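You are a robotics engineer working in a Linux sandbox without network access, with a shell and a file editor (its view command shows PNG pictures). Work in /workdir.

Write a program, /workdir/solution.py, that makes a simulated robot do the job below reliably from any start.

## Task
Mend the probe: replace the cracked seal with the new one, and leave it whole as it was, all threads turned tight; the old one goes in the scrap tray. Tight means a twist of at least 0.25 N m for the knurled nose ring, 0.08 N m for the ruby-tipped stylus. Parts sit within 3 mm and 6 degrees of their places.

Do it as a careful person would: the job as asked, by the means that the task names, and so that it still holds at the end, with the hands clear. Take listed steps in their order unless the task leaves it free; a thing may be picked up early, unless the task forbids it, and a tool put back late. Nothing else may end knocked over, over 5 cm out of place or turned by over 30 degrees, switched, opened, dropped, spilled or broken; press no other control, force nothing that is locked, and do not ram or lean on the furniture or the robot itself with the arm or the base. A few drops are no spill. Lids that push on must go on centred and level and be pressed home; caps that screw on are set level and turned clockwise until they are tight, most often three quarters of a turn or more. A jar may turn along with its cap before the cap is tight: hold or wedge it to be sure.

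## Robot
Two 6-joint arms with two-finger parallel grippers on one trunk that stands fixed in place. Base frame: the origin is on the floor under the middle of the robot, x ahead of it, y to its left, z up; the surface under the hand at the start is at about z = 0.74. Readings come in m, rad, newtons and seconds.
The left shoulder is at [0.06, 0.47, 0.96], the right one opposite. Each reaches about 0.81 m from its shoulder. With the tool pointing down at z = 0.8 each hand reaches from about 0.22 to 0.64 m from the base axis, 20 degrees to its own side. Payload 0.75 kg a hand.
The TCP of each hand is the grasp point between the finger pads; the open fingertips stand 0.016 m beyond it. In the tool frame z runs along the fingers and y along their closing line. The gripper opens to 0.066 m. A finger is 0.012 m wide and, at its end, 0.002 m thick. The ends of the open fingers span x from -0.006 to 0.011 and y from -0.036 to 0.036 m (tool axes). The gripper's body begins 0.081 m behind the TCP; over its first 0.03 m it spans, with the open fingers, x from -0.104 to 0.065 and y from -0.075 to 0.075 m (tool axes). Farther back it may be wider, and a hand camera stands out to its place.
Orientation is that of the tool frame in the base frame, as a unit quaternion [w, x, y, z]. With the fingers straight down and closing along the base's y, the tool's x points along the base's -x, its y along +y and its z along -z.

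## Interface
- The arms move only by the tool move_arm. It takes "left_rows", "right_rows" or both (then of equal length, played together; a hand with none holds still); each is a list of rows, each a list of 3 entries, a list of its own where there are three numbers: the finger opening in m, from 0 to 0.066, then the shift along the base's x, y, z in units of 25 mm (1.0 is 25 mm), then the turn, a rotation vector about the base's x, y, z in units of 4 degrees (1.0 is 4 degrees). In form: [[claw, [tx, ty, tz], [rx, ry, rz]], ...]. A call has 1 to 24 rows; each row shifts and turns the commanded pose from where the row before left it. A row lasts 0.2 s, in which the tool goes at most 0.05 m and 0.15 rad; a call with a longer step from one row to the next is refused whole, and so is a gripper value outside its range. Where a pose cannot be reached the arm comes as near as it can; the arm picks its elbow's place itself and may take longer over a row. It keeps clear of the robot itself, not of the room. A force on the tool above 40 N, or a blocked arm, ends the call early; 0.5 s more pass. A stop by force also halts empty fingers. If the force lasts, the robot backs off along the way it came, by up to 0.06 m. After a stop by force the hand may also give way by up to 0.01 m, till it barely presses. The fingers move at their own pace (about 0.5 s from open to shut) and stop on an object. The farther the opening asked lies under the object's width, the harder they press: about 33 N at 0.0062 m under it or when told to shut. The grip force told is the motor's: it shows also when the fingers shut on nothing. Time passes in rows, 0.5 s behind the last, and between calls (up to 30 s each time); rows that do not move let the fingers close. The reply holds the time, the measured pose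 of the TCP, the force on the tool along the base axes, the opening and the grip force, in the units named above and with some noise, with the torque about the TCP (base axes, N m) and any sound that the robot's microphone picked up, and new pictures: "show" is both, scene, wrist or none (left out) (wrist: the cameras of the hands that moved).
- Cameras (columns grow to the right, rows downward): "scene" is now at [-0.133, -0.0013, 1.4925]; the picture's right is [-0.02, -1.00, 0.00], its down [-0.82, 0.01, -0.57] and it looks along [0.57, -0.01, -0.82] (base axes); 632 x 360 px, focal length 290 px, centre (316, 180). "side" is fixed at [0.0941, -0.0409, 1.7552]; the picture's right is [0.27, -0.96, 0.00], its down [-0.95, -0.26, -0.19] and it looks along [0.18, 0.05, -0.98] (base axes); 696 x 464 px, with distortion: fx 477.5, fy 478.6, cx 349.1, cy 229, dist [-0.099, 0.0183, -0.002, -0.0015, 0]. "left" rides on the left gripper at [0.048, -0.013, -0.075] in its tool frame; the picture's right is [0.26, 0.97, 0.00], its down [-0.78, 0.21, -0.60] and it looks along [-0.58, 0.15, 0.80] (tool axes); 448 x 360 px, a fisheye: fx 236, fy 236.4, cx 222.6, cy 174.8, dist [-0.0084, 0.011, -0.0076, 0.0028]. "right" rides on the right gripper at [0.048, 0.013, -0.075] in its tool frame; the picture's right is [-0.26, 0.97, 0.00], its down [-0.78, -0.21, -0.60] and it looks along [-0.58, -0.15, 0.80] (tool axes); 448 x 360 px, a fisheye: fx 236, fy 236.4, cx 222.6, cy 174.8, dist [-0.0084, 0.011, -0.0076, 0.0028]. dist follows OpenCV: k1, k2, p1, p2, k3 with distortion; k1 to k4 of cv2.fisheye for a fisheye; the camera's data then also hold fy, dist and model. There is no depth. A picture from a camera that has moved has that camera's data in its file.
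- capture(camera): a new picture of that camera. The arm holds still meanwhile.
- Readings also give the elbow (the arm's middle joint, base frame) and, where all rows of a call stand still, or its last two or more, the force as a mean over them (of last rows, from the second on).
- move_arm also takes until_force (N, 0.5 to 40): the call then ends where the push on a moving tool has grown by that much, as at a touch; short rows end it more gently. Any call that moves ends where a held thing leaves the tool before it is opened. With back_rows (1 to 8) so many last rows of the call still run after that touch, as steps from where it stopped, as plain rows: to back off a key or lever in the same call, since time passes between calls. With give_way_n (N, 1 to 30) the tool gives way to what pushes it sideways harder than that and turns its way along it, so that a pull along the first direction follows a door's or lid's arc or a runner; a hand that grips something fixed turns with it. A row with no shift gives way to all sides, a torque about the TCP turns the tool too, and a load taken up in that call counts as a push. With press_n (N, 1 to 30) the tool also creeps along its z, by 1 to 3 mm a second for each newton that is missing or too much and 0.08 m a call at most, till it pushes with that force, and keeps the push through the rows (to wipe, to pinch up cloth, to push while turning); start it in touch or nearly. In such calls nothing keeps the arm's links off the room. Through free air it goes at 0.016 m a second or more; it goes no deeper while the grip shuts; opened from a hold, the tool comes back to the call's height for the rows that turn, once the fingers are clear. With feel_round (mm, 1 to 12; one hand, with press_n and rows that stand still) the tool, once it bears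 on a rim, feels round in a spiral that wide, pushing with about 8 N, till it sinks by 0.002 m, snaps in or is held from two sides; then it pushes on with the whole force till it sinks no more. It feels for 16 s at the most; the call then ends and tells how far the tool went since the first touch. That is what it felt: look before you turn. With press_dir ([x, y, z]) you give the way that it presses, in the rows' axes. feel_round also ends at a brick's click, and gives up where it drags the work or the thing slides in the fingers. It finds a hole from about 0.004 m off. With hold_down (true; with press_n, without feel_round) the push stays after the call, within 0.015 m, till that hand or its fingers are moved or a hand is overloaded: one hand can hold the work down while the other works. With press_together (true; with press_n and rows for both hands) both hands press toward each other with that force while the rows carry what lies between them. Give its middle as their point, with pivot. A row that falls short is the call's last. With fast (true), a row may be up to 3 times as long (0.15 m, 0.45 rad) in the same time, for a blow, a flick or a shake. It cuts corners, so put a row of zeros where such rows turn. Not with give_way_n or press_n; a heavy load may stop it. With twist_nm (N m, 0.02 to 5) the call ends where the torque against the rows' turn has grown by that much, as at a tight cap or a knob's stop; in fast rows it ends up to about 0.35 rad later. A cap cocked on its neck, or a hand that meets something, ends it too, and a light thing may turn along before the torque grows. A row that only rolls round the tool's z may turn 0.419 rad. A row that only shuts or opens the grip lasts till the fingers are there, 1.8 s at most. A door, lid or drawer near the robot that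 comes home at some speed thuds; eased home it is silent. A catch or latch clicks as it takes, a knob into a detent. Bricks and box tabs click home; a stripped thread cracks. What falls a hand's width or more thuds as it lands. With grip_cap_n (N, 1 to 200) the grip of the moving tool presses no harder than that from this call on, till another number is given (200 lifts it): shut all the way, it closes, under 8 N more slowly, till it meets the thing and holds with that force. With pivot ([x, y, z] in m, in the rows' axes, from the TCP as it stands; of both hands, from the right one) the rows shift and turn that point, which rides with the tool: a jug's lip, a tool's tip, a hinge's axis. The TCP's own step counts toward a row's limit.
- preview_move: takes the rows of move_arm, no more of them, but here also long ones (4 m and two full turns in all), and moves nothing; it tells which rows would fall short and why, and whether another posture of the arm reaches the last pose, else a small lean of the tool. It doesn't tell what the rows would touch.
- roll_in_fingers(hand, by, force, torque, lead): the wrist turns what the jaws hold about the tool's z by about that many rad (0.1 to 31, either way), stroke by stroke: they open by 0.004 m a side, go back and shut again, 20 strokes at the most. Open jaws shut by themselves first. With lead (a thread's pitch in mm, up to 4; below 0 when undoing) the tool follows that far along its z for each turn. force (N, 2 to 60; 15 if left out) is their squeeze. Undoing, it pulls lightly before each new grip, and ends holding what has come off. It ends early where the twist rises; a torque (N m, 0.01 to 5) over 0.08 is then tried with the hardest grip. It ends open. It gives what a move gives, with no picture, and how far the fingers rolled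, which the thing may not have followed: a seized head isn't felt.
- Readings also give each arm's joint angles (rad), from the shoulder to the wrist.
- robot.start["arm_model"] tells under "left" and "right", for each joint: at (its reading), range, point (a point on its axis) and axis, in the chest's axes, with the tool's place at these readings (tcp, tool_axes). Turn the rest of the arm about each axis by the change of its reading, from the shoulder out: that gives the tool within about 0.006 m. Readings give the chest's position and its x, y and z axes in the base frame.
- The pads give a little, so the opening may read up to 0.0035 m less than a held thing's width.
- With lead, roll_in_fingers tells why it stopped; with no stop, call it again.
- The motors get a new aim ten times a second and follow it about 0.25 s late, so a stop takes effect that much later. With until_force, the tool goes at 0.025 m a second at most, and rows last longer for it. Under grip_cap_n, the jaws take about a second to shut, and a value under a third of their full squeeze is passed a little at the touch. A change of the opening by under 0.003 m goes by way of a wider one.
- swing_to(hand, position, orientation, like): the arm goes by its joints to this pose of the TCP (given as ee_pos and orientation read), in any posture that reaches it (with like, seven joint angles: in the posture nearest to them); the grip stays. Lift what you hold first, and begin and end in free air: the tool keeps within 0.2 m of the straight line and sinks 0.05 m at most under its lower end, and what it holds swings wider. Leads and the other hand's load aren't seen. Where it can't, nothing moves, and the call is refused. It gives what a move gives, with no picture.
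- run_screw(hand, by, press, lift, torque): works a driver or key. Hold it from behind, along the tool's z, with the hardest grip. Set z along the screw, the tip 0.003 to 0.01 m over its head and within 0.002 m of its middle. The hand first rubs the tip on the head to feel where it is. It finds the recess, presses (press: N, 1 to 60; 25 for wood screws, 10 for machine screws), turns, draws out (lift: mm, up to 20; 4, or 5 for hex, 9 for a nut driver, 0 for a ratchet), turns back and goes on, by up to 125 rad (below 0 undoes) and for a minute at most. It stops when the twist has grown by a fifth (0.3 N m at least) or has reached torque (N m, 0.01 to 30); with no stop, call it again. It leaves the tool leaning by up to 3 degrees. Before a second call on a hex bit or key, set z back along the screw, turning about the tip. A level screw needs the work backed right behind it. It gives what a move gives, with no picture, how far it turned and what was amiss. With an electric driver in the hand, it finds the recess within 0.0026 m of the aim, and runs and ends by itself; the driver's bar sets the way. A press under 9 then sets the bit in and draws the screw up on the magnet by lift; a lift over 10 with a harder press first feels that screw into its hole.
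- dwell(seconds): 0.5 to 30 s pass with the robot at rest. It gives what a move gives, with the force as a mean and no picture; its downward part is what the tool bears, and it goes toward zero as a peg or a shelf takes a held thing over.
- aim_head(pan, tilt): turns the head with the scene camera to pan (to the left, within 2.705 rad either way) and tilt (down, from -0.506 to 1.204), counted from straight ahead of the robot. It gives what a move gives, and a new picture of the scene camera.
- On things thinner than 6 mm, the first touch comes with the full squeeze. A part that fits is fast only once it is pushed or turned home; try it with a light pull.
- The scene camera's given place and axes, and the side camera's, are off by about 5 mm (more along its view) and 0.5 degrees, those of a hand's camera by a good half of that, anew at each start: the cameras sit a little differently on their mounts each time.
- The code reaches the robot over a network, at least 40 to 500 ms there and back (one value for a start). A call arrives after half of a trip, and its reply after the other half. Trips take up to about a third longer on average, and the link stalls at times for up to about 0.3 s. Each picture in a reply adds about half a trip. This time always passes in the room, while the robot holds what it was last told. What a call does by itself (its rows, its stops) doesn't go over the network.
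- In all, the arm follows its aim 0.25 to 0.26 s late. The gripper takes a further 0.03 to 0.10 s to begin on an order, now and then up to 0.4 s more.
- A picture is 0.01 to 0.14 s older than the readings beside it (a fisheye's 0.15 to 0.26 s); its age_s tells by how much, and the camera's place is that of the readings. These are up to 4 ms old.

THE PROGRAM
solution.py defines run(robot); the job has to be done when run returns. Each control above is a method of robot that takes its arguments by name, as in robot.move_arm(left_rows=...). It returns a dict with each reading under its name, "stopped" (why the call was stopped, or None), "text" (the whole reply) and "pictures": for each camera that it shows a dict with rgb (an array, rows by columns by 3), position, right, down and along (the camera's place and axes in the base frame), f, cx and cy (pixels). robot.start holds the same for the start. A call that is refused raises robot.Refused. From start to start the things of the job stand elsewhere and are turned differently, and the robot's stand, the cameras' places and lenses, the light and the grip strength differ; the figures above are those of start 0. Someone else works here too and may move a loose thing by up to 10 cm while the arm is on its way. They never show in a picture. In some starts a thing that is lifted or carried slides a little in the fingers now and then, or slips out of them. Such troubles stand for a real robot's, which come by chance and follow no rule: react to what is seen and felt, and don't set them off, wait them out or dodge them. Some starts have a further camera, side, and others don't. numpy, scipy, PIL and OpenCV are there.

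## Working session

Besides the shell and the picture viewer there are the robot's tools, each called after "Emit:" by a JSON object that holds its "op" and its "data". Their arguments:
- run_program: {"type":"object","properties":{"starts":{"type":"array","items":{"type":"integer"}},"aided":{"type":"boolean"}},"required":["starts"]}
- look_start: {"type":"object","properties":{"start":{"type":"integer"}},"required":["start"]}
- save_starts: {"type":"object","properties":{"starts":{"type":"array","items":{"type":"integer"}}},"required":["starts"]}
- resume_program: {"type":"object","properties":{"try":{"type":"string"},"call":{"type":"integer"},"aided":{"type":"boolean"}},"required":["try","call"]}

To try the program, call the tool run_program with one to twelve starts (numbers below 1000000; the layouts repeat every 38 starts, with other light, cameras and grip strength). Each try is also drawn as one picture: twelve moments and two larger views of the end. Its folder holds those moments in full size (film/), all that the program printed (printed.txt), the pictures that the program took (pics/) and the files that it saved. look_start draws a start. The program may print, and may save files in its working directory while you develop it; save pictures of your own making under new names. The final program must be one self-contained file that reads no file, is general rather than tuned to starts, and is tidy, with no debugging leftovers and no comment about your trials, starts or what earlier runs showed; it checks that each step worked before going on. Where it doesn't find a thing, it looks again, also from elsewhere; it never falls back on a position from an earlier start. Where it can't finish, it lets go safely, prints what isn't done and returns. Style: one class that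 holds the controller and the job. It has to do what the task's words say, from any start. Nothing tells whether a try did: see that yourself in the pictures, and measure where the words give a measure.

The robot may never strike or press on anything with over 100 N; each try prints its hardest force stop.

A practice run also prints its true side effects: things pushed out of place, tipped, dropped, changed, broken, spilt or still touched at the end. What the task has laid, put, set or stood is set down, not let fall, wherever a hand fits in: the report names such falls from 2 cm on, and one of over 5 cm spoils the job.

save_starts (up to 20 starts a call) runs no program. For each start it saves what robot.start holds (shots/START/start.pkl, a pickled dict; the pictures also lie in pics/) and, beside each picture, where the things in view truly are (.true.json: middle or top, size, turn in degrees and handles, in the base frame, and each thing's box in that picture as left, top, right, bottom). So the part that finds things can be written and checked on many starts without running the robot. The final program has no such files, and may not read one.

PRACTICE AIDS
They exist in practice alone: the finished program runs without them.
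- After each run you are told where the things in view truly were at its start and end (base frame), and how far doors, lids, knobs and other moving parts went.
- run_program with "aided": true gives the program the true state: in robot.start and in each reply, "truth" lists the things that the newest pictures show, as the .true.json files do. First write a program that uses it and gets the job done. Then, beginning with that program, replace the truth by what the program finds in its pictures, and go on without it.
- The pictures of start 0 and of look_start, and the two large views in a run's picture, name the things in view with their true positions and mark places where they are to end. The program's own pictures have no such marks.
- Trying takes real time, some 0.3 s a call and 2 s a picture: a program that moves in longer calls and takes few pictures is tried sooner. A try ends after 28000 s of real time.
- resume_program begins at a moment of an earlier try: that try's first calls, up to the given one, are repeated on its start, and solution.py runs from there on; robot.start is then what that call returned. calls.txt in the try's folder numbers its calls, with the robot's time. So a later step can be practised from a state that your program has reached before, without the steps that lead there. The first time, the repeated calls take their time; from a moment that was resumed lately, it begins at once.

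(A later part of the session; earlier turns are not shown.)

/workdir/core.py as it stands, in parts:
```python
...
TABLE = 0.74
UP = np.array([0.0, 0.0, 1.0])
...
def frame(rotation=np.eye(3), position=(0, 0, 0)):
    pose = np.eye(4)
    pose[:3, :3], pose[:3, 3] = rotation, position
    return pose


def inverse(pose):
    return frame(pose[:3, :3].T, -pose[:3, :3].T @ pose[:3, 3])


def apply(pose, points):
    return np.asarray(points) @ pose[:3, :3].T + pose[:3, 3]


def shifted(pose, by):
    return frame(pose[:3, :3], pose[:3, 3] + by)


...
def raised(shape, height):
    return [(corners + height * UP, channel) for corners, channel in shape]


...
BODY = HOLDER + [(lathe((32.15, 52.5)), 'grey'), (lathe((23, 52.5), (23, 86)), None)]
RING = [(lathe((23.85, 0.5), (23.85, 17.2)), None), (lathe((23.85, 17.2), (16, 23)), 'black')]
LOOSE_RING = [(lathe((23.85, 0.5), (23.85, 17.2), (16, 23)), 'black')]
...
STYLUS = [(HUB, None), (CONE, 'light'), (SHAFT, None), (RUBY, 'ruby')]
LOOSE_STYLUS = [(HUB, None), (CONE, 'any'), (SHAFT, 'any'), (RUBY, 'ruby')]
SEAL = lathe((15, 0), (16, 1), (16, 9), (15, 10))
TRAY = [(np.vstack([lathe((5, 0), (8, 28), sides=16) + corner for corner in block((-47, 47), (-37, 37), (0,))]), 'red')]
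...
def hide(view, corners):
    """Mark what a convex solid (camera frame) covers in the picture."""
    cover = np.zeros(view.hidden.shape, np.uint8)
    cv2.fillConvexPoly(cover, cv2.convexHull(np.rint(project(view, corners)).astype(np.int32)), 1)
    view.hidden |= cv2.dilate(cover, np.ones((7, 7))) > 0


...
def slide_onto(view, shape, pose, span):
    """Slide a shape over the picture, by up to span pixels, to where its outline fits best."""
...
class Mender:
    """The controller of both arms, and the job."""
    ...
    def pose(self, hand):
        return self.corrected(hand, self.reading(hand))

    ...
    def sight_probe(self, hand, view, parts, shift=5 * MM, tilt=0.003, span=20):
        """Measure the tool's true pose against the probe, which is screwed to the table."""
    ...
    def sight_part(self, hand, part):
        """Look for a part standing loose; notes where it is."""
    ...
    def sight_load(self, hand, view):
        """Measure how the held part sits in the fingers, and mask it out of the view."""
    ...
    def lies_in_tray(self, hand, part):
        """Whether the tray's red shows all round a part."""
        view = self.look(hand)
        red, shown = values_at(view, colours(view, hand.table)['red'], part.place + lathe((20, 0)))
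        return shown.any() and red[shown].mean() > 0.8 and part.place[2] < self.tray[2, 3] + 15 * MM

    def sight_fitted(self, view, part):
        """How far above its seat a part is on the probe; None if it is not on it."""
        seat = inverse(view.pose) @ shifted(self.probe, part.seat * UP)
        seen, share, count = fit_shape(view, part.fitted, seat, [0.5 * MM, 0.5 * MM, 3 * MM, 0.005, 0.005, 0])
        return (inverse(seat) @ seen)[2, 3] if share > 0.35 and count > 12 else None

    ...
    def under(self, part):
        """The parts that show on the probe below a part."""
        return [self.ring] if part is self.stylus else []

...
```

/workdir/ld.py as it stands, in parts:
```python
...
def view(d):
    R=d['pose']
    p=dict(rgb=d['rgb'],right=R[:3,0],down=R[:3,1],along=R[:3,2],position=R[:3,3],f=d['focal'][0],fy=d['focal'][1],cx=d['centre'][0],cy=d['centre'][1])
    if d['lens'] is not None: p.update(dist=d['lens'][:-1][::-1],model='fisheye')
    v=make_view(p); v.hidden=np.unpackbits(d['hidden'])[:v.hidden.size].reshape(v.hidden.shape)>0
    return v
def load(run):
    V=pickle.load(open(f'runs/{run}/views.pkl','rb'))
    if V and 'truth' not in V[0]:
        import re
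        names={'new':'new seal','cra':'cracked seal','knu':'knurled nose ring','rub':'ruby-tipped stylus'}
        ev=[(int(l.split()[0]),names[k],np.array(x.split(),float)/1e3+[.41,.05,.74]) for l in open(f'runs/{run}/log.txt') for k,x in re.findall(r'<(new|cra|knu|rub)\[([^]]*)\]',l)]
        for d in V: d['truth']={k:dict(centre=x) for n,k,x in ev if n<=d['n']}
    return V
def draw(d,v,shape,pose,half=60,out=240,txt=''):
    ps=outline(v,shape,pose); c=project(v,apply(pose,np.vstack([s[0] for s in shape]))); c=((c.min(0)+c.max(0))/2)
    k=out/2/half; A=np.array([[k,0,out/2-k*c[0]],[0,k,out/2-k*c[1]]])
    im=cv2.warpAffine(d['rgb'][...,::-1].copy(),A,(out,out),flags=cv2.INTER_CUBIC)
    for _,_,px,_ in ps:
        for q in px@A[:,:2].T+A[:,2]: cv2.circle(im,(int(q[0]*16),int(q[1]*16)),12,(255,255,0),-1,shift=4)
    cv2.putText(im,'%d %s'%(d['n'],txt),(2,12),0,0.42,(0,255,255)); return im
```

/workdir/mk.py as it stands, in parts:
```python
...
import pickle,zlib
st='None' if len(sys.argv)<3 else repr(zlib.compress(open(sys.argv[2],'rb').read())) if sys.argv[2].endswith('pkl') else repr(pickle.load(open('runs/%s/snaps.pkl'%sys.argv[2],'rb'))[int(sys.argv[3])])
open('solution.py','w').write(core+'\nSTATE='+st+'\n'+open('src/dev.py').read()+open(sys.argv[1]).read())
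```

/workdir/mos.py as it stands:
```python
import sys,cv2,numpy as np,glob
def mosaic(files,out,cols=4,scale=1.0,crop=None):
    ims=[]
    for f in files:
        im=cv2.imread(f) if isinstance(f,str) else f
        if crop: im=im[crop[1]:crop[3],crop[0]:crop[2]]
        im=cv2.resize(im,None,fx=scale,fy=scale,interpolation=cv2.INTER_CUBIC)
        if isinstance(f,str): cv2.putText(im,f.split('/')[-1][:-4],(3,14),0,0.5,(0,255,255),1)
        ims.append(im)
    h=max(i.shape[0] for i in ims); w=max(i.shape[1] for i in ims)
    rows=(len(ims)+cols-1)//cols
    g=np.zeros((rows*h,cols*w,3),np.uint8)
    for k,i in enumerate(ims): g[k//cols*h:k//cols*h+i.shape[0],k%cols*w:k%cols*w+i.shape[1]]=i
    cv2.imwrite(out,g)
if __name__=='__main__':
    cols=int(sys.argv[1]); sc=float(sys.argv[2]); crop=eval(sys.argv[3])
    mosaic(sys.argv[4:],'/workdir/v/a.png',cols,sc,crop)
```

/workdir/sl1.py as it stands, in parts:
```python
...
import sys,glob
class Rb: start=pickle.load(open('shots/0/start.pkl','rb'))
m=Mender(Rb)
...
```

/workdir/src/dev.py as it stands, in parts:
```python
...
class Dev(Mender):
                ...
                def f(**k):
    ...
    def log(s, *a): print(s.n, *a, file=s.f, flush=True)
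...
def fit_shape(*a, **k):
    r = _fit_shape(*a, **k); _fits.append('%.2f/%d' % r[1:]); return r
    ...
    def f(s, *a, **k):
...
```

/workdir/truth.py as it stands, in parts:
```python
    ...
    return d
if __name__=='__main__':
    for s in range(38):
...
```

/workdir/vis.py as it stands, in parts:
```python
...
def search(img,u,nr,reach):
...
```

Emit:
{"op": "run_program", "data": {"starts": [115,118,119,120,121,124,125,128,130,132,133,142], "aided": true}}

```text
start 115: the program ran to its end; ended at 531 s after 386 calls; force stops 0; side effects: none; picture: runs/032_start115/film.png
truly, at the start (base frame, m): new seal middle [0.326, 0.215, 0.745], turned -156.0 degrees; knurled nose ring middle [0.41, 0.05, 0.837], turned -90.0 degrees; ruby-tipped stylus middle [0.41, 0.05, 0.876], turned -90.0 degrees; scrap top [0.432, -0.242, 0.744], turned -66.0 degrees; scrap tray middle [0.432, -0.242, 0.754], turned -66.0 degrees; leaflet middle [0.552, 0.184, 0.873], turned -89.0 degrees
truly, at the end (base frame, m): new seal middle [0.41, 0.05, 0.839], turned -162.0 degrees; knurled nose ring middle [0.41, 0.05, 0.837], turned 33.0 degrees; ruby-tipped stylus middle [0.41, 0.05, 0.876], turned -3.0 degrees; cracked seal middle [0.433, -0.241, 0.749], turned -149.0 degrees; scrap top [0.434, -0.241, 0.744], turned -67.0 degrees; bearing block middle [0.28, -0.78, 0.753], turned -82.0 degrees
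The probe is mended.

start 118: the program ran to its end; ended at 512 s after 386 calls; force stops 0; side effects: none; picture: runs/032_start118/film.png
truly, at the start (base frame, m): new seal middle [0.439, 0.152, 0.745], turned -160.0 degrees; knurled nose ring middle [0.41, 0.05, 0.837], turned -90.0 degrees; ruby-tipped stylus middle [0.41, 0.05, 0.876], turned -90.0 degrees; scrap top [0.363, -0.25, 0.744], turned -77.0 degrees; scrap tray middle [0.363, -0.25, 0.754], turned -77.0 degrees; leaflet middle [0.693, -0.024, 0.873], turned -93.0 degrees
truly, at the end (base frame, m): new seal middle [0.41, 0.05, 0.839], turned 81.0 degrees; knurled nose ring middle [0.41, 0.05, 0.837], turned 41.0 degrees; ruby-tipped stylus middle [0.41, 0.05, 0.876], turned 1.0 degrees; cracked seal middle [0.363, -0.249, 0.749], turned -168.0 degrees; scrap top [0.364, -0.249, 0.744], turned -77.0 degrees; bearing block middle [0.28, -0.78, 0.753], turned -82.0 degrees; scrap tray middle [0.364, -0.249, 0.754], turned -77.0 degrees
The probe is mended.

start 119: the program ran to its end; ended at 537 s after 416 calls; force stops 0; side effects: none; picture: runs/032_start119/film.png
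truly, at the start (base frame, m): new seal middle [0.301, 0.105, 0.745], turned 137.0 degrees; knurled nose ring middle [0.46, 0.1, 0.837], turned -90.0 degrees; ruby-tipped stylus middle [0.46, 0.1, 0.876], turned -90.0 degrees; scrap top [0.419, -0.2, 0.744], turned -103.0 degrees; scrap tray middle [0.419, -0.2, 0.754], turned -103.0 degrees; leaflet middle [0.635, 0.046, 0.873], turned -91.0 degrees
truly, at the end (base frame, m): new seal middle [0.46, 0.1, 0.839], turned 152.0 degrees; knurled nose ring middle [0.46, 0.1, 0.837], turned -29.0 degrees; ruby-tipped stylus middle [0.46, 0.1, 0.876], turned -25.0 degrees; cracked seal middle [0.416, -0.197, 0.749], turned -180.0 degrees; scrap top [0.419, -0.2, 0.744], turned -103.0 degrees; bearing block middle [0.33, -0.73, 0.753], turned -82.0 degrees; flanged bush middle [0.43, -0.75, 0.755], turned -90.0 degrees
111 the nose ring slipped
124 the nose ring does not turn
211 the cracked seal is not in the tray
The probe is mended.

start 120: the program ran to its end; ended at 521 s after 380 calls; force stops 0; side effects: none; picture: runs/032_start120/film.png
truly, at the start (base frame, m): new seal middle [0.273, 0.03, 0.745], turned -141.0 degrees; knurled nose ring middle [0.396, 0.184, 0.837], turned -45.0 degrees; ruby-tipped stylus middle [0.396, 0.184, 0.876], turned -45.0 degrees; scrap top [0.508, -0.084, 0.744], turned -81.0 degrees; scrap tray middle [0.508, -0.084, 0.754], turned -81.0 degrees; leaflet middle [0.58, 0.312, 0.873], turned -39.0 degrees
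truly, at the end (base frame, m): new seal middle [0.396, 0.184, 0.839], turned -117.0 degrees; knurled nose ring middle [0.396, 0.184, 0.837], turned 97.0 degrees; ruby-tipped stylus middle [0.396, 0.184, 0.876], turned 41.0 degrees; cracked seal middle [0.508, -0.084, 0.749], turned -112.0 degrees; scrap top [0.508, -0.084, 0.744], turned -81.0 degrees
The probe is mended.

start 121: the program ran to its end; ended at 554 s after 387 calls; force stops 0; side effects: none; picture: runs/032_start121/film.png
truly, at the start (base frame, m): new seal middle [0.274, -0.04, 0.745], turned 75.0 degrees; knurled nose ring middle [0.36, 0.05, 0.837], turned -90.0 degrees; ruby-tipped stylus middle [0.36, 0.05, 0.876], turned -90.0 degrees; scrap top [0.273, -0.219, 0.744], turned -127.0 degrees; scrap tray middle [0.273, -0.219, 0.754], turned -127.0 degrees; leaflet middle [0.598, -0.069, 0.873], turned -101.0 degrees
truly, at the end (base frame, m): new seal middle [0.36, 0.05, 0.839], turned 107.0 degrees; knurled nose ring middle [0.36, 0.05, 0.837], turned 52.0 degrees; ruby-tipped stylus middle [0.36, 0.05, 0.876], turned 25.0 degrees; cracked seal middle [0.272, -0.218, 0.749], turned -163.0 degrees; scrap top [0.273, -0.219, 0.744], turned -127.0 degrees; bearing block middle [0.23, -0.78, 0.753], turned -82.0 degrees; scrap tray middle [0.273, -0.219, 0.754], turned -127.0 degrees; flanged bush middle [0.33, -0.8, 0.755], turned -90.0 degrees
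The probe is mended.

start 124: the program ran to its end; ended at 559 s after 434 calls; force stops 0; side effects: none; picture: runs/032_start124/film.png
truly, at the start (base frame, m): new seal middle [0.567, 0.007, 0.745], turned 44.0 degrees; knurled nose ring middle [0.46, 0.1, 0.837], turned -90.0 degrees; ruby-tipped stylus middle [0.46, 0.1, 0.876], turned -90.0 degrees; scrap top [0.327, -0.081, 0.744], turned -75.0 degrees; scrap tray middle [0.327, -0.081, 0.754], turned -75.0 degrees
truly, at the end (base frame, m): new seal middle [0.46, 0.1, 0.839], turned 146.0 degrees; knurled nose ring middle [0.46, 0.1, 0.837], turned 10.0 degrees; ruby-tipped stylus middle [0.46, 0.1, 0.876], turned 5.0 degrees; cracked seal middle [0.328, -0.079, 0.749], turned -180.0 degrees; scrap top [0.328, -0.08, 0.744], turned -75.0 degrees; bearing block middle [0.33, -0.73, 0.753], turned -82.0 degrees; flanged bush middle [0.43, -0.75, 0.755], turned -90.0 degrees
200 the new seal is not where it was
285 the nose ring slipped
The probe is mended.

start 125: the program ran to its end; ended at 520 s after 387 calls; force stops 0; side effects: none; picture: runs/032_start125/film.png
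truly, at the start (base frame, m): new seal middle [0.276, 0.091, 0.745], turned -69.0 degrees; knurled nose ring middle [0.41, 0.05, 0.837], turned -90.0 degrees; ruby-tipped stylus middle [0.41, 0.05, 0.876], turned -90.0 degrees; scrap top [0.348, -0.139, 0.744], turned -105.0 degrees; scrap tray middle [0.348, -0.139, 0.754], turned -105.0 degrees; leaflet middle [0.61, 0.059, 0.873], turned -75.0 degrees
truly, at the end (base frame, m): new seal middle [0.41, 0.05, 0.839], turned -62.0 degrees; knurled nose ring middle [0.41, 0.05, 0.837], turned 45.0 degrees; ruby-tipped stylus middle [0.41, 0.05, 0.876], turned -2.0 degrees; cracked seal middle [0.344, -0.135, 0.749], turned -85.0 degrees; scrap top [0.348, -0.139, 0.744], turned -105.0 degrees; bearing block middle [0.28, -0.78, 0.753], turned -82.0 degrees
The probe is mended.

start 128: the program ran to its end; ended at 517 s after 411 calls; force stops 0; side effects: none; picture: runs/032_start128/film.png
truly, at the start (base frame, m): new seal middle [0.511, 0.305, 0.745], turned -32.0 degrees; knurled nose ring middle [0.41, 0.05, 0.837], turned -90.0 degrees; ruby-tipped stylus middle [0.41, 0.05, 0.876], turned -90.0 degrees; scrap top [0.348, -0.267, 0.744], turned -123.0 degrees; scrap tray middle [0.348, -0.267, 0.754], turned -123.0 degrees; leaflet middle [0.621, -0.078, 0.873], turned -81.0 degrees
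truly, at the end (base frame, m): new seal middle [0.41, 0.05, 0.839], turned -63.0 degrees; knurled nose ring middle [0.41, 0.05, 0.837], turned 41.0 degrees; ruby-tipped stylus middle [0.41, 0.05, 0.876], turned -2.0 degrees; cracked seal middle [0.345, -0.268, 0.749], turned -152.0 degrees; scrap top [0.351, -0.265, 0.744], turned -122.0 degrees; bearing block middle [0.28, -0.78, 0.753], turned -82.0 degrees; scrap tray middle [0.351, -0.265, 0.754], turned -122.0 degrees; flanged bush middle [0.38, -0.8, 0.755], turned -90.0 degrees
The probe is mended.

start 130: the program ran to its end; ended at 527 s after 353 calls; force stops 0; side effects: none; picture: runs/032_start130/film.png
truly, at the start (base frame, m): new seal middle [0.299, 0.023, 0.745], turned -149.0 degrees; knurled nose ring middle [0.46, -0.1, 0.837], turned -90.0 degrees; ruby-tipped stylus middle [0.46, -0.1, 0.876], turned -90.0 degrees; scrap top [0.315, -0.261, 0.744], turned -88.0 degrees; scrap tray middle [0.315, -0.261, 0.754], turned -88.0 degrees
truly, at the end (base frame, m): new seal middle [0.46, -0.1, 0.839], turned -171.0 degrees; knurled nose ring middle [0.46, -0.1, 0.837], turned 133.0 degrees; ruby-tipped stylus middle [0.46, -0.1, 0.876], turned 0.0 degrees; cracked seal middle [0.317, -0.26, 0.749], turned -123.0 degrees; scrap top [0.315, -0.261, 0.744], turned -88.0 degrees; scrap tray middle [0.315, -0.261, 0.754], turned -88.0 degrees
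The probe is mended.

start 132: the program ran to its end; ended at 597 s after 379 calls; force stops 0; side effects: none; picture: runs/032_start132/film.png
truly, at the start (base frame, m): new seal middle [0.337, 0.151, 0.745], turned -86.0 degrees; knurled nose ring middle [0.36, -0.05, 0.837], turned -90.0 degrees; ruby-tipped stylus middle [0.36, -0.05, 0.876], turned -90.0 degrees; scrap top [0.294, -0.284, 0.744], turned -88.0 degrees; scrap tray middle [0.294, -0.284, 0.754], turned -88.0 degrees; leaflet middle [0.547, -0.094, 0.873], turned -88.0 degrees
truly, at the end (base frame, m): new seal middle [0.36, -0.05, 0.839], turned -37.0 degrees; knurled nose ring middle [0.36, -0.05, 0.837], turned 46.0 degrees; ruby-tipped stylus middle [0.36, -0.05, 0.876], turned 10.0 degrees; cracked seal middle [0.294, -0.284, 0.749], turned -130.0 degrees; scrap top [0.295, -0.283, 0.744], turned -88.0 degrees; scrap tray middle [0.295, -0.283, 0.754], turned -88.0 degrees
The probe is mended.

start 133: the program ran to its end; ended at 575 s after 375 calls; force stops 0; side effects: none; picture: runs/032_start133/film.png
truly, at the start (base frame, m): new seal middle [0.367, 0.26, 0.745], turned -41.0 degrees; knurled nose ring middle [0.41, 0.1, 0.837], turned -90.0 degrees; ruby-tipped stylus middle [0.41, 0.1, 0.876], turned -90.0 degrees; scrap top [0.394, -0.1, 0.744], turned -121.0 degrees; scrap tray middle [0.394, -0.1, 0.754], turned -121.0 degrees
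truly, at the end (base frame, m): new seal middle [0.41, 0.1, 0.839], turned -53.0 degrees; knurled nose ring middle [0.41, 0.1, 0.837], turned 52.0 degrees; ruby-tipped stylus middle [0.41, 0.1, 0.876], turned 1.0 degrees; cracked seal middle [0.389, -0.103, 0.749], turned 119.0 degrees; scrap top [0.396, -0.098, 0.744], turned -121.0 degrees; bearing block middle [0.28, -0.73, 0.753], turned -82.0 degrees; flanged bush middle [0.38, -0.75, 0.755], turned -90.0 degrees; spacer box middle [0.48, -0.73, 0.755], turned -96.0 degrees
The probe is mended.

start 142: the program ran to its end; ended at 628 s after 439 calls; force stops 0; side effects: none; picture: runs/032_start142/film.png
truly, at the start (base frame, m): new seal middle [0.435, 0.088, 0.745], turned 92.0 degrees; knurled nose ring middle [0.41, 0.0, 0.837], turned -90.0 degrees; ruby-tipped stylus middle [0.41, 0.0, 0.876], turned -90.0 degrees; scrap top [0.389, -0.291, 0.744], turned -128.0 degrees; scrap tray middle [0.389, -0.291, 0.754], turned -128.0 degrees
truly, at the end (base frame, m): new seal middle [0.41, 0.0, 0.839], turned -36.0 degrees; knurled nose ring middle [0.41, 0.0, 0.837], turned 57.0 degrees; ruby-tipped stylus middle [0.41, 0.0, 0.876], turned 7.0 degrees; cracked seal middle [0.391, -0.289, 0.749], turned 131.0 degrees; scrap top [0.393, -0.288, 0.744], turned -128.0 degrees; scrap tray middle [0.393, -0.288, 0.754], turned -128.0 degrees; bearing block middle [0.28, -0.83, 0.753], turned -82.0 degrees
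The probe is mended.
```

```bash
cd /workdir && python3 chk.py 032
```

```text
032_start115 | ring b0.15 n17 28@42 48@37 61@33 | ylus b0.14 n18 15@-3 24@-3 22@-3 | F25 fr3 pick4
032_start118 | ring b0.15 n16 28@51 48@46 61@41 | ylus b0.10 n18 27@1 27@1 2@1 | F23 fr1 pick4
032_start119 | ring b0.14 n16 22@-20 40@-25 54@-29 | ylus b0.11 n18 4@-25 26@-25 26@-25 | F29 fr1 pick4
    slip  p[ -0.1 0.5 144.9] <knu[ 0 -1 126] y60 t1>  p[ 0.7 0.3 171.6] <knu[ 0 0 100] y57 t0>
032_start120 | ring b0.14 n17 32@107 43@101 62@97 | ylus b0.10 n18 19@41 26@41 25@41 | F20 fr1 pick4
032_start121 | ring b0.12 n18 36@60 52@56 64@52 | ylus b0.14 n17 12@25 14@25 27@25 | F24 fr1 pick4
032_start124 | ring b0.16 n18 30@19 47@14 64@10 | ylus b0.12 n17 14@10 17@5 27@5 | F26 fr1 pick7
    slip  p[ 34.9 113.3 21.1] <knu[ 35 113 12] y-112 t0>  p[ 38.6 112. 165.4] <knu[ 32 124 12] y-111 t0>
032_start125 | ring b0.17 n16 29@56 43@50 62@45 | ylus b0.15 n17 8@-2 13@-2 26@-2 | F25 fr2 pick4
032_start128 | ring b0.18 n16 30@50 48@45 65@41 | ylus b0.13 n17 14@3 16@-2 31@-2 | F27 fr1 pick4
032_start130 | ring b0.18 n16 26@143 42@138 66@133 | ylus b0.12 n17 12@4 13@0 28@0 | F24 fr1 pick3
032_start132 | ring b0.12 n17 31@55 48@49 52@46 | ylus b0.09 n17 13@9 19@9 29@9 | F23 fr1 pick4
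032_start133 | ring b0.11 n19 40@59 50@55 60@52 | ylus b0.08 n18 19@0 26@0 24@0 | F21 fr3 pick4
032_start142 | ring b0.12 n17 11@65 38@62 57@57 | ylus b0.11 n15 10@12 16@7 31@7 | F35 fr1 pick5
```

```bash
cd /workdir && ./l 032_start119 108 140 170 | awk 'NR<8 || NR>17' | cut -c1-160; grep -h -B2 'LIES_IN_TRAY False' runs/032_start119/log.txt runs/031_start17/log.txt | cut -c1-150; ./l 032_start142 0 999 170 | grep -E 'F\[(-?[0-9]+ )*-?(2[0-9]|3[0-9])' | head
```

```text
108 l p[-1.4 2. 114.4] [-0.3 0.1] q2.73 47.3 F[0 1 -6] T-0.09 <knu[-1 1 106] y61 t0>
109 l p[-1.4 1.6 118.2] [-0.3 0.2] q2.73 47.3 F[1 -1 -5] T-0.07 <knu[-1 1 110] y61 t0>
109 COMES_OFF .. 
110 l p[-0.1 0.5 144.9] [-0.5 0.4] q2.73 48.1 F[-1 1 -4] T0.07 <knu[0 -1 126] y60 t1>
111 l p[0.7 0.3 171.6] [-0.1 0.3] q2.73 0.0/24N F[-3 4 -1] T-0.05 the held thing left the tool; RESET <knu[0 0 100] y57 t0>
111 MISHAP the nose ring slipped
111 >> recover
120 l p[-0. 1.6 118.3] [-0.2 0.3] q-2.64 65.8 F[0 1 2] T0.08 
121 l p[0.2 0.6 114.3] [0.2 0.1] q-2.64 65.8 F[1 0 3] T-0.02 
122 l p[-0. 0.6 112.] [0.1 0.1] q-2.64 65.8 F[-1 1 3] T0.04 
123 l p[0.1 0.3 111.1] [0. -0.] q-2.64 47.3 F[-6 6 2] T0.1 
124 l p[6.5 0.7 111.5] [1.4 -0.4] q-2.29 47.0 F[8 -4 1] T-0.88 <knu[0 0 100] y59 t0>
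124 MISHAP the nose ring does not turn
124 >> recover
125 l p[0.7 0.7 159.2] [-0.9 0.8] q-2.26 47.0 F[2 -1 -6] T-0.08 <knu[-7 0 148] y60 t1>
126 l p[4.9 0.3 166.8] [1.1 -0.1] q-2.29 47.0 F[13 -12 -1] T0.12 <knu[-2 -1 155] y58 t1>
126 >> remove nose ring
126 FREE_SPOT [-53. 117. 0.] .. 
127 truth <knu[-2 0 155] y58 t1> <cra[0 0 99] y-90 t0>
127 LOAD None [-5.9 0.2 24.] [0.2 0.1] 0.20/84 0.77/86 0.75/85 .. 0.77/86
128 l p[3.4 -0.2 166.9] [0.8 -0.4] q0.21 46.1/29N F[6 -6 -3] T-0.06 <knu[9 -5 156] y-155 t1>
129 l p[-52. 117.8 174.1] [-0.4 0.5] q0.26 46.1/29N F[8 -7 -3] T0.01 <knu[-46 114 163] y-146 t1>
129 >> release left
130 l p[-61.8 119.3 47.4] [-0.4 0.] q0.25 46.1/28N F[1 -1 2] T0.12 <knu[-56 116 36] y-147 t1>
131 truth <knu[-56 116 35] y-147 t1>
131 LOAD None [-7.4 0.1 24.2] [0.2 0.1] 0.92/84 0.94/84 0.93/84 .. 0.94/84
132 l p[-62.8 119.9 37.5] [-0.7 0.4] q0.25 46.1/28N F[-7 5 2] T-0.05 <knu[-56 117 26] y-147 t1>
133 l p[-60. 119.7 32.6] [-0.3 0.2] q0.25 46.1/29N F[-5 4 1] T-0.01 <knu[-54 117 21] y-147 t1>
134 l p[-60.1 120.6 23.6] [-0.5 0.4] q0.27 46.1/29N F[-7 4 2] T-0.01 <knu[-54 118 13] y-146 t1>
135 l p[-59.7 120.8 23.4] [-0.7 0.3] q0.26 64.1 F[-6 4 2] T0.03 <knu[-54 118 12] y-146 t0>
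136 l p[-56.9 120. 69.2] [-0.7 0.7] q0.26 64.1 F[1 0 -5] T0.03 
137 PART nose ring [-53.7 118.4 -2.3] 0.98/81 0.05/21 0.98/81 .. 0.98/81
137 >> remove cracked seal
138 l p[-55.5 119.6 167.3] [-0.7 0.7] q0.25 52.2 F[0 -2 -4] T0.05 
139 l p[-0.4 -1.3 168.6] [-0. 0.] q0.04 52.2 F[-10 10 -1] T0.11 
140 PROBE bias [8.9 11.3 0.2] [-1.3 0.8 -1.1] 0.98/172 0.98/172 .. 0.98/172
140 FITTED 0.4 0.78/51 .. 0.78/51
157   move l  t236 p[  34.4 -218.5   70.3] tilt[-0.3  0.6] q6 -1.35 gap 46.4/0N F[ 1  0 -4] T[-0.05 -0.07 -0.1 ]  
158 SIGHT_PART True cracked seal [  34.8 -215.7   -2.1] 0.66/53 0.62/53 .. 0.66/53
159 LIES_IN_TRAY False  .. 
312 l p[-0.5 -0.4 112.3] [0.2 -0.4] q0.06 47.2 F[-16 22 -23] T0.02 
```

```bash
cd /workdir && cat > stat1.py <<'E'
import glob,re,sys,numpy as np,collections
np.set_printoptions(precision=2,suppress=True,linewidth=200)
D=collections.defaultdict(list)
for r in sorted(sum((glob.glob('runs/%s*'%a) for a in sys.argv[1:]),[])):
    st=''
    for l in open(r+'/log.txt'):
        m=re.search(r'>> (remove|refit|scrap|calibrate) (.*)',l)
        if m: st=m[1][:3]+' '+m[2]
        fits=[(float(a),int(b)) for a,b in re.findall(r'(\d\.\d\d)/(\d+)',l)]
        tag=r[5:].replace('_start','_')+':'+l.split(' ')[0]
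        if 'SIGHT_' in l and fits:
            k=l.split()[1][6:]
            D[k,st].append((max(f for f in fits+[(0,99)] if f[1]>12)[0],tag))
            if k=='FITTED' and 'None' not in l: D['height',st].append((float(l.split()[2]),tag))
        if ' TRAY ' in l and fits: D['TRAY',''].append((fits[0][0],tag))
for k in sorted(D):
    v=sorted(D[k]); print(*k,len(v),np.percentile([x[0] for x in v],[0,5,50,100]),v[0][1])
E
python3 stat1.py 031 032
```

```text
FITTED ref new seal 20 [0.75 0.85 0.94 1.  ] 031_32:237
FITTED ref nose ring 20 [0.86 0.88 0.91 0.96] 032_119:333
FITTED ref stylus 20 [0.72 0.74 1.   1.  ] 031_12:434
FITTED rem cracked seal 20 [0.4  0.43 0.71 0.9 ] 031_17:131
FITTED rem nose ring 21 [0.88 0.88 0.91 0.93] 031_17:82
FITTED rem stylus 20 [0.79 0.81 0.94 1.  ] 031_22:19
LOAD ref new seal 58 [0.81 0.95 1.   1.  ] 031_32:215
LOAD ref nose ring 40 [0.64 0.66 0.76 0.81] 032_120:244
LOAD ref stylus 40 [0.82 0.83 0.91 1.  ] 032_133:311
LOAD rem nose ring 40 [0.56 0.71 0.81 0.94] 031_32:124
LOAD rem stylus 40 [0.59 0.67 0.85 0.94] 031_27:58
LOAD scr cracked seal 106 [0.35 0.44 0.88 1.  ] 031_32:149
PART ref new seal 163 [0.   0.81 1.   1.  ] 031_9:193
PART ref nose ring 118 [0.53 0.72 0.96 1.  ] 032_120:238
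PART ref stylus 100 [0.53 0.63 0.82 1.  ] 031_32:323
PART rem nose ring 20 [0.85 0.86 0.98 1.  ] 031_32:130
PART rem stylus 20 [0.68 0.69 0.81 0.95] 032_119:75
PART scr cracked seal 100 [0.44 0.64 0.97 1.  ] 032_119:211
PROBE cal left 35 [0.68 0.75 0.89 0.97] 031_12:9
PROBE cal right 27 [0.48 0.54 0.8  0.97] 032_115:9
PROBE ref new seal 60 [0.81 0.87 0.98 1.  ] 031_17:219
PROBE ref nose ring 60 [0.83 0.85 0.96 1.  ] 031_12:339
PROBE ref stylus 60 [0.85 0.91 0.95 0.99] 031_22:362
PROBE rem cracked seal 60 [0.79 0.84 0.96 1.  ] 031_32:137
PROBE rem nose ring 63 [0.78 0.83 0.93 0.99] 032_119:119
PROBE rem stylus 60 [0.84 0.89 0.95 0.99] 031_15:26
TRAY  40 [0.74 0.85 0.94 1.  ] 032_128:194
height ref new seal 20 [-1.1  -0.82  0.1   0.8 ] 032_132:229
height ref nose ring 20 [-0.9  -0.71 -0.2   0.8 ] 032_132:302
height ref stylus 20 [0.2  0.2  0.95 1.8 ] 032_125:385
height rem cracked seal 20 [-0.4 -0.3  0.2  0.9] 032_128:124
height rem nose ring 21 [-1.4 -1.1 -0.4  2.9] 031_22:77
height rem stylus 20 [0.1  0.39 1.   2.  ] 032_120:19
```

```bash
cd /workdir && cat > cs1.py <<'E'
from ld import *
ims=[]
S=[(SEAL,'brown')]
for r,n,k in (('031_start17',131,'f'),('032_start128',124,'f'),('031_start32',149,'l'),('032_start119',211,'p'),('031_start17',159,'p'),('032_start115',9,'c'),('032_start120',238,'r'),('031_start32',323,'s')):
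    V=load(r); d=[d for d in V if d['n']==n][0]; v=view(d); half=60; S=[(SEAL,'brown')]
    if k=='f': g=inverse(v.pose)@shifted(d['probe'],0.094*UP)
    if k=='l': g=inverse(d['mount'])@d['load'][1]
    if k in 'prs':
        name,S={'p':('cracked seal',S),'r':('knurled nose ring',LOOSE_RING),'s':('ruby-tipped stylus',LOOSE_STYLUS)}[k]
        P=np.array(d['truth'][name]['centre']); P[2]=d['truth'][name]['foot_top_z'][0]; P[:2]+=d['probe'][:2,3]-np.array(V[2]['truth']['knurled nose ring']['centre'][:2]); g=slide_onto(v,S,inverse(v.pose)@frame(position=P),30); half=110
    if k=='c':
        S=BODY+raised(RING,.086)+raised(STYLUS,.111); g=slide_onto(v,S,inverse(v.pose)@d['probe'],90); half=100
    s,sh,c=fit_shape(v,S,g,[.003]*3+[.005]*2+[0] if k!='c' else [.03]*3+[.08,.08,.06])
    ims.append(draw(d,v,S,s,half,300,'%s %.2f'%(r,sh)))
mosaic(ims,'v/a.png',4)
E
python3 cs1.py
```

```text
(no output)
```

View /workdir/v/a.png

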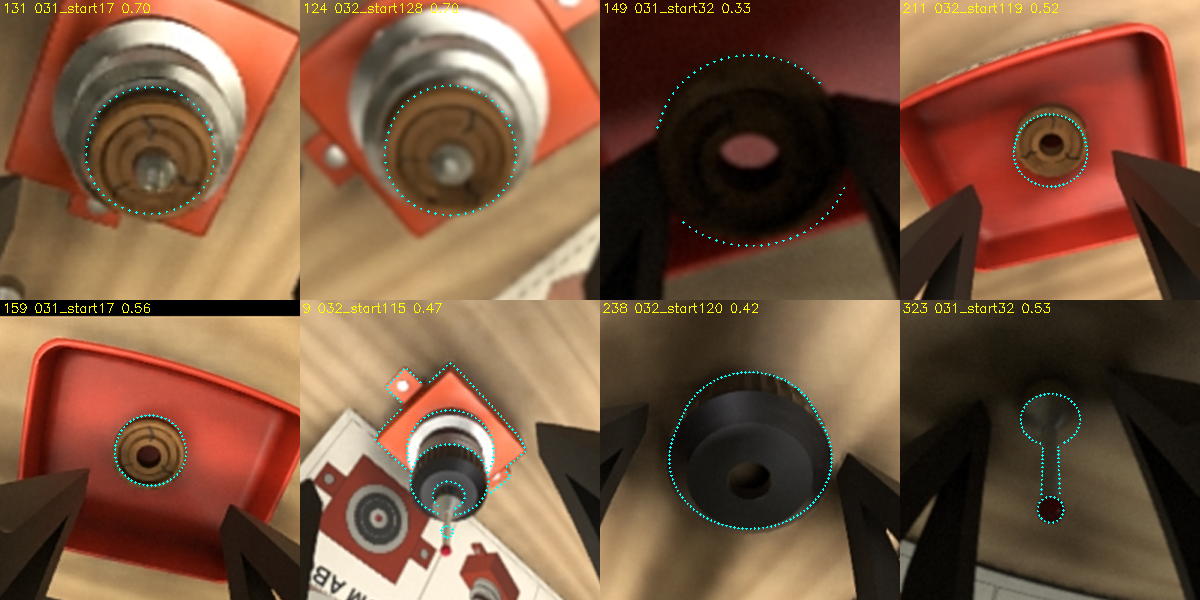

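```bash
cd /workdir && nproc && cat > rp.py <<'E'
"""replay all sightings of the given runs with the present code"""
import os; os.environ['OMP_NUM_THREADS']='1'; os.environ['OPENBLAS_NUM_THREADS']='1'
from ld import *
import core,glob,re,sys,zlib,collections,multiprocessing as mp
cv2.setNumThreads(1)
fits=[]; _f=core.fit_shape
def f(*a,**k): r=_f(*a,**k); fits.append(r); return r
core.fit_shape=f
class Rb: start=pickle.load(open('shots/0/start.pkl','rb'))
def restore(S,n):
    m=Mender(Rb); new=m.parts; m.__dict__.update(pickle.loads(zlib.decompress(S[n])))
    for p,q in zip(m.parts,new):
        for k,x in q.__dict__.items():
            if k not in ('place','in_hand','engaged'): setattr(p,k,x)
    return m
def one(r):
    V={d['n']:d for d in load(r[5:])}; S=pickle.load(open(r+'/snaps.pkl','rb')); out=[]; st=''; cur=None
    for l in open(r+'/log.txt'):
        x=re.search(r'>> (remove|refit|scrap|calibrate) (.*)',l)
        if x: st=x[1][:3]+' '+x[2]; name=x[2]
        if 'SIGHT_' not in l and 'LIES' not in l: continue
        n=int(l.split()[0]); k=l.split()[1].replace('SIGHT_',''); d=V[n]; tag=r[5:].replace('_start','_')+':%d'%n
        if cur!=n:
            cur=n; m=restore(S,n-1); m.state=pickle.loads(zlib.decompress(S[n]))['state']; h=m.hands[d['hand']]; h.mount=d['mount']; v=view(d); m.look=lambda h:v
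        part=next((p for p in m.parts if p.name==name),None); del fits[:]
        best=lambda:max([q[1] for q in fits if q[2]>12],default=0)
        if k=='PROBE':
            if st[:3]=='cal': m.sight_probe(h,v,[m.ring,m.stylus],shift=.03,tilt=.08,span=90); out.append((('PROBE','cal'),best(),tag)); continue
            on=part.thread and not h.load and m.pose(h)[2,3]<TABLE+(0.2 if part is m.stylus else 0.162)
            m.sight_probe(h,v,m.under(part)+[part]*bool(on)); out.append((('PROBE',''),best(),tag))
        if k=='FITTED':
            z=m.sight_fitted(v,part); out.append(((k,name),best() if z is not None else -best(),tag))
            if z is not None: out.append((('height',name),z*1e3,tag))
            nxt={'ref new seal':[m.ring,m.stylus,m.old_seal],'ref nose ring':[m.stylus],'rem nose ring':[m.stylus],'rem cracked seal':[m.ring,m.new_seal]}.get(st,[])
            for p in nxt: del fits[:]; z=m.sight_fitted(v,p); out.append((('absent',p.name),-(best()+(z is not None)),tag))
        if k=='LOAD': m.sight_load(h,v); out.append(((k,name),best(),tag)); out.append((('askew',name),-abs(h.load.in_hand[0,2]-d['load'][1][0,2]),tag))
        if k=='PROBE' and st=='ref new seal' and h.load:
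            for p in m.parts[1:]: del fits[:]; z=m.sight_fitted(v,p); out.append((('bare',p.name),-(best()+(z is not None)),tag))
        if k=='PART':
            ok=m.sight_part(h,part); out.append(((k,name),best() if ok else -best(),tag))
            t=[t for q,t in d['truth'].items() if name in q][0]
            for c,_ in part.loose: hide(v,apply(inverse(v.pose),c*1.3+part.place))
            part.place=part.place+[.05,.04,0]; del fits[:]; ok=m.sight_part(h,part); out.append((('gone',name),-(best()+ok),tag))
        if k=='LIES_IN_TRAY': out.append((('TRAY',''),float(m.lies_in_tray(h,part)),tag))
    return out
if __name__=='__main__':
    D=collections.defaultdict(list)
    for o in mp.Pool().map(one,sorted(sum((glob.glob('runs/%s*'%a) for a in sys.argv[1:]),[]))):
        for k,x,t in o: D[k].append((x,t))
    np.set_printoptions(precision=2)
    for k in sorted(D):
        v=sorted(D[k]); print(*k,len(v),np.percentile([x[0] for x in v],[0,3,10,50,100]),v[0][1],v[1][1])
E
time python3 rp.py 031 032
```

```text
2
FITTED cracked seal 20 [0.4  0.42 0.45 0.71 0.9 ] 031_17:131 031_30:123
FITTED new seal 20 [0.75 0.82 0.88 0.94 1.  ] 031_32:237 031_12:245
FITTED nose ring 41 [0.86 0.88 0.88 0.91 0.96] 032_119:333 031_17:82
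FITTED stylus 40 [0.72 0.75 0.81 0.97 1.  ] 031_12:434 031_32:391
LOAD cracked seal 106 [0.35 0.41 0.49 0.87 1.  ] 031_32:149 031_12:160
LOAD new seal 58 [0.81 0.88 0.98 1.   1.  ] 031_32:219 031_32:215
LOAD nose ring 80 [0.56 0.65 0.73 0.78 0.94] 031_32:124 032_120:244
LOAD stylus 80 [0.59 0.69 0.79 0.87 1.  ] 031_27:58 032_121:61
PART cracked seal 100 [-0.44  0.51  0.7   0.97  1.  ] 032_119:211 031_9:183
PART new seal 163 [-0.08  0.7   0.88  1.    1.  ] 031_32:169 031_9:193
PART nose ring 138 [0.53 0.66 0.76 0.97 1.  ] 032_120:238 031_32:250
PART stylus 120 [0.53 0.62 0.69 0.81 1.  ] 031_32:323 031_27:321
PROBE  363 [0.78 0.84 0.88 0.96 1.  ] 032_119:119 031_32:137
PROBE cal 62 [0.48 0.6  0.68 0.86 0.97] 032_115:9 032_128:9
TRAY  21 [0.  0.6 1.  1.  1. ] 031_17:159 031_12:172
absent cracked seal 20 [-1.83 -1.79 -1.75 -1.62 -1.37] 032_132:229 032_130:194
absent new seal 20 [-0.17 -0.16 -0.15 -0.1  -0.06] 032_133:122 031_22:128
absent nose ring 40 [-0.29 -0.24 -0.23 -0.17 -0.05] 032_115:133 032_115:230
absent stylus 61 [-0.17 -0.17 -0.15 -0.12 -0.05] 032_119:333 032_120:223
askew cracked seal 106 [-0.46 -0.35 -0.   -0.    0.  ] 031_30:184 032_119:152
askew new seal 58 [-0. -0. -0. -0. -0.] 032_124:218 032_128:231
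askew nose ring 80 [-0.01 -0.01 -0.   -0.   -0.  ] 032_118:250 031_9:292
askew stylus 80 [-0.01 -0.01 -0.01 -0.   -0.  ] 031_32:68 032_128:64
bare cracked seal 40 [-0.35 -0.25 -0.23 -0.1   0.  ] 032_133:201 032_115:213
bare new seal 40 [-0.08 -0.06 -0.   -0.    0.  ] 031_22:214 031_17:214
bare nose ring 40 [-1.37 -1.18 -0.26 -0.19 -0.06] 032_132:208 032_132:205
gone cracked seal 100 [-1.6  -0.38 -0.35 -0.21  0.  ] 032_115:170 031_22:154
gone new seal 163 [-0.36 -0.25 -0.22  0.    0.  ] 032_124:200 032_132:191
gone nose ring 138 [-1.54 -0.4  -0.31 -0.12  0.  ] 032_121:235 031_17:235
gone stylus 120 [-1.52 -0.44 -0.35 -0.21  0.  ] 032_119:337 032_120:303
height cracked seal 20 [-0.39 -0.32 -0.26  0.18  0.91] 032_128:124 031_15:122
height new seal 20 [-1.13 -0.93 -0.67  0.13  0.81] 032_132:229 031_27:235
height nose ring 41 [-1.35 -1.04 -0.87 -0.26  2.88] 031_22:77 032_120:74
height stylus 40 [0.11 0.16 0.41 1.   2.  ] 032_120:19 032_133:373
real	0m38.047s
user	1m8.610s
sys	0m0.445s
```

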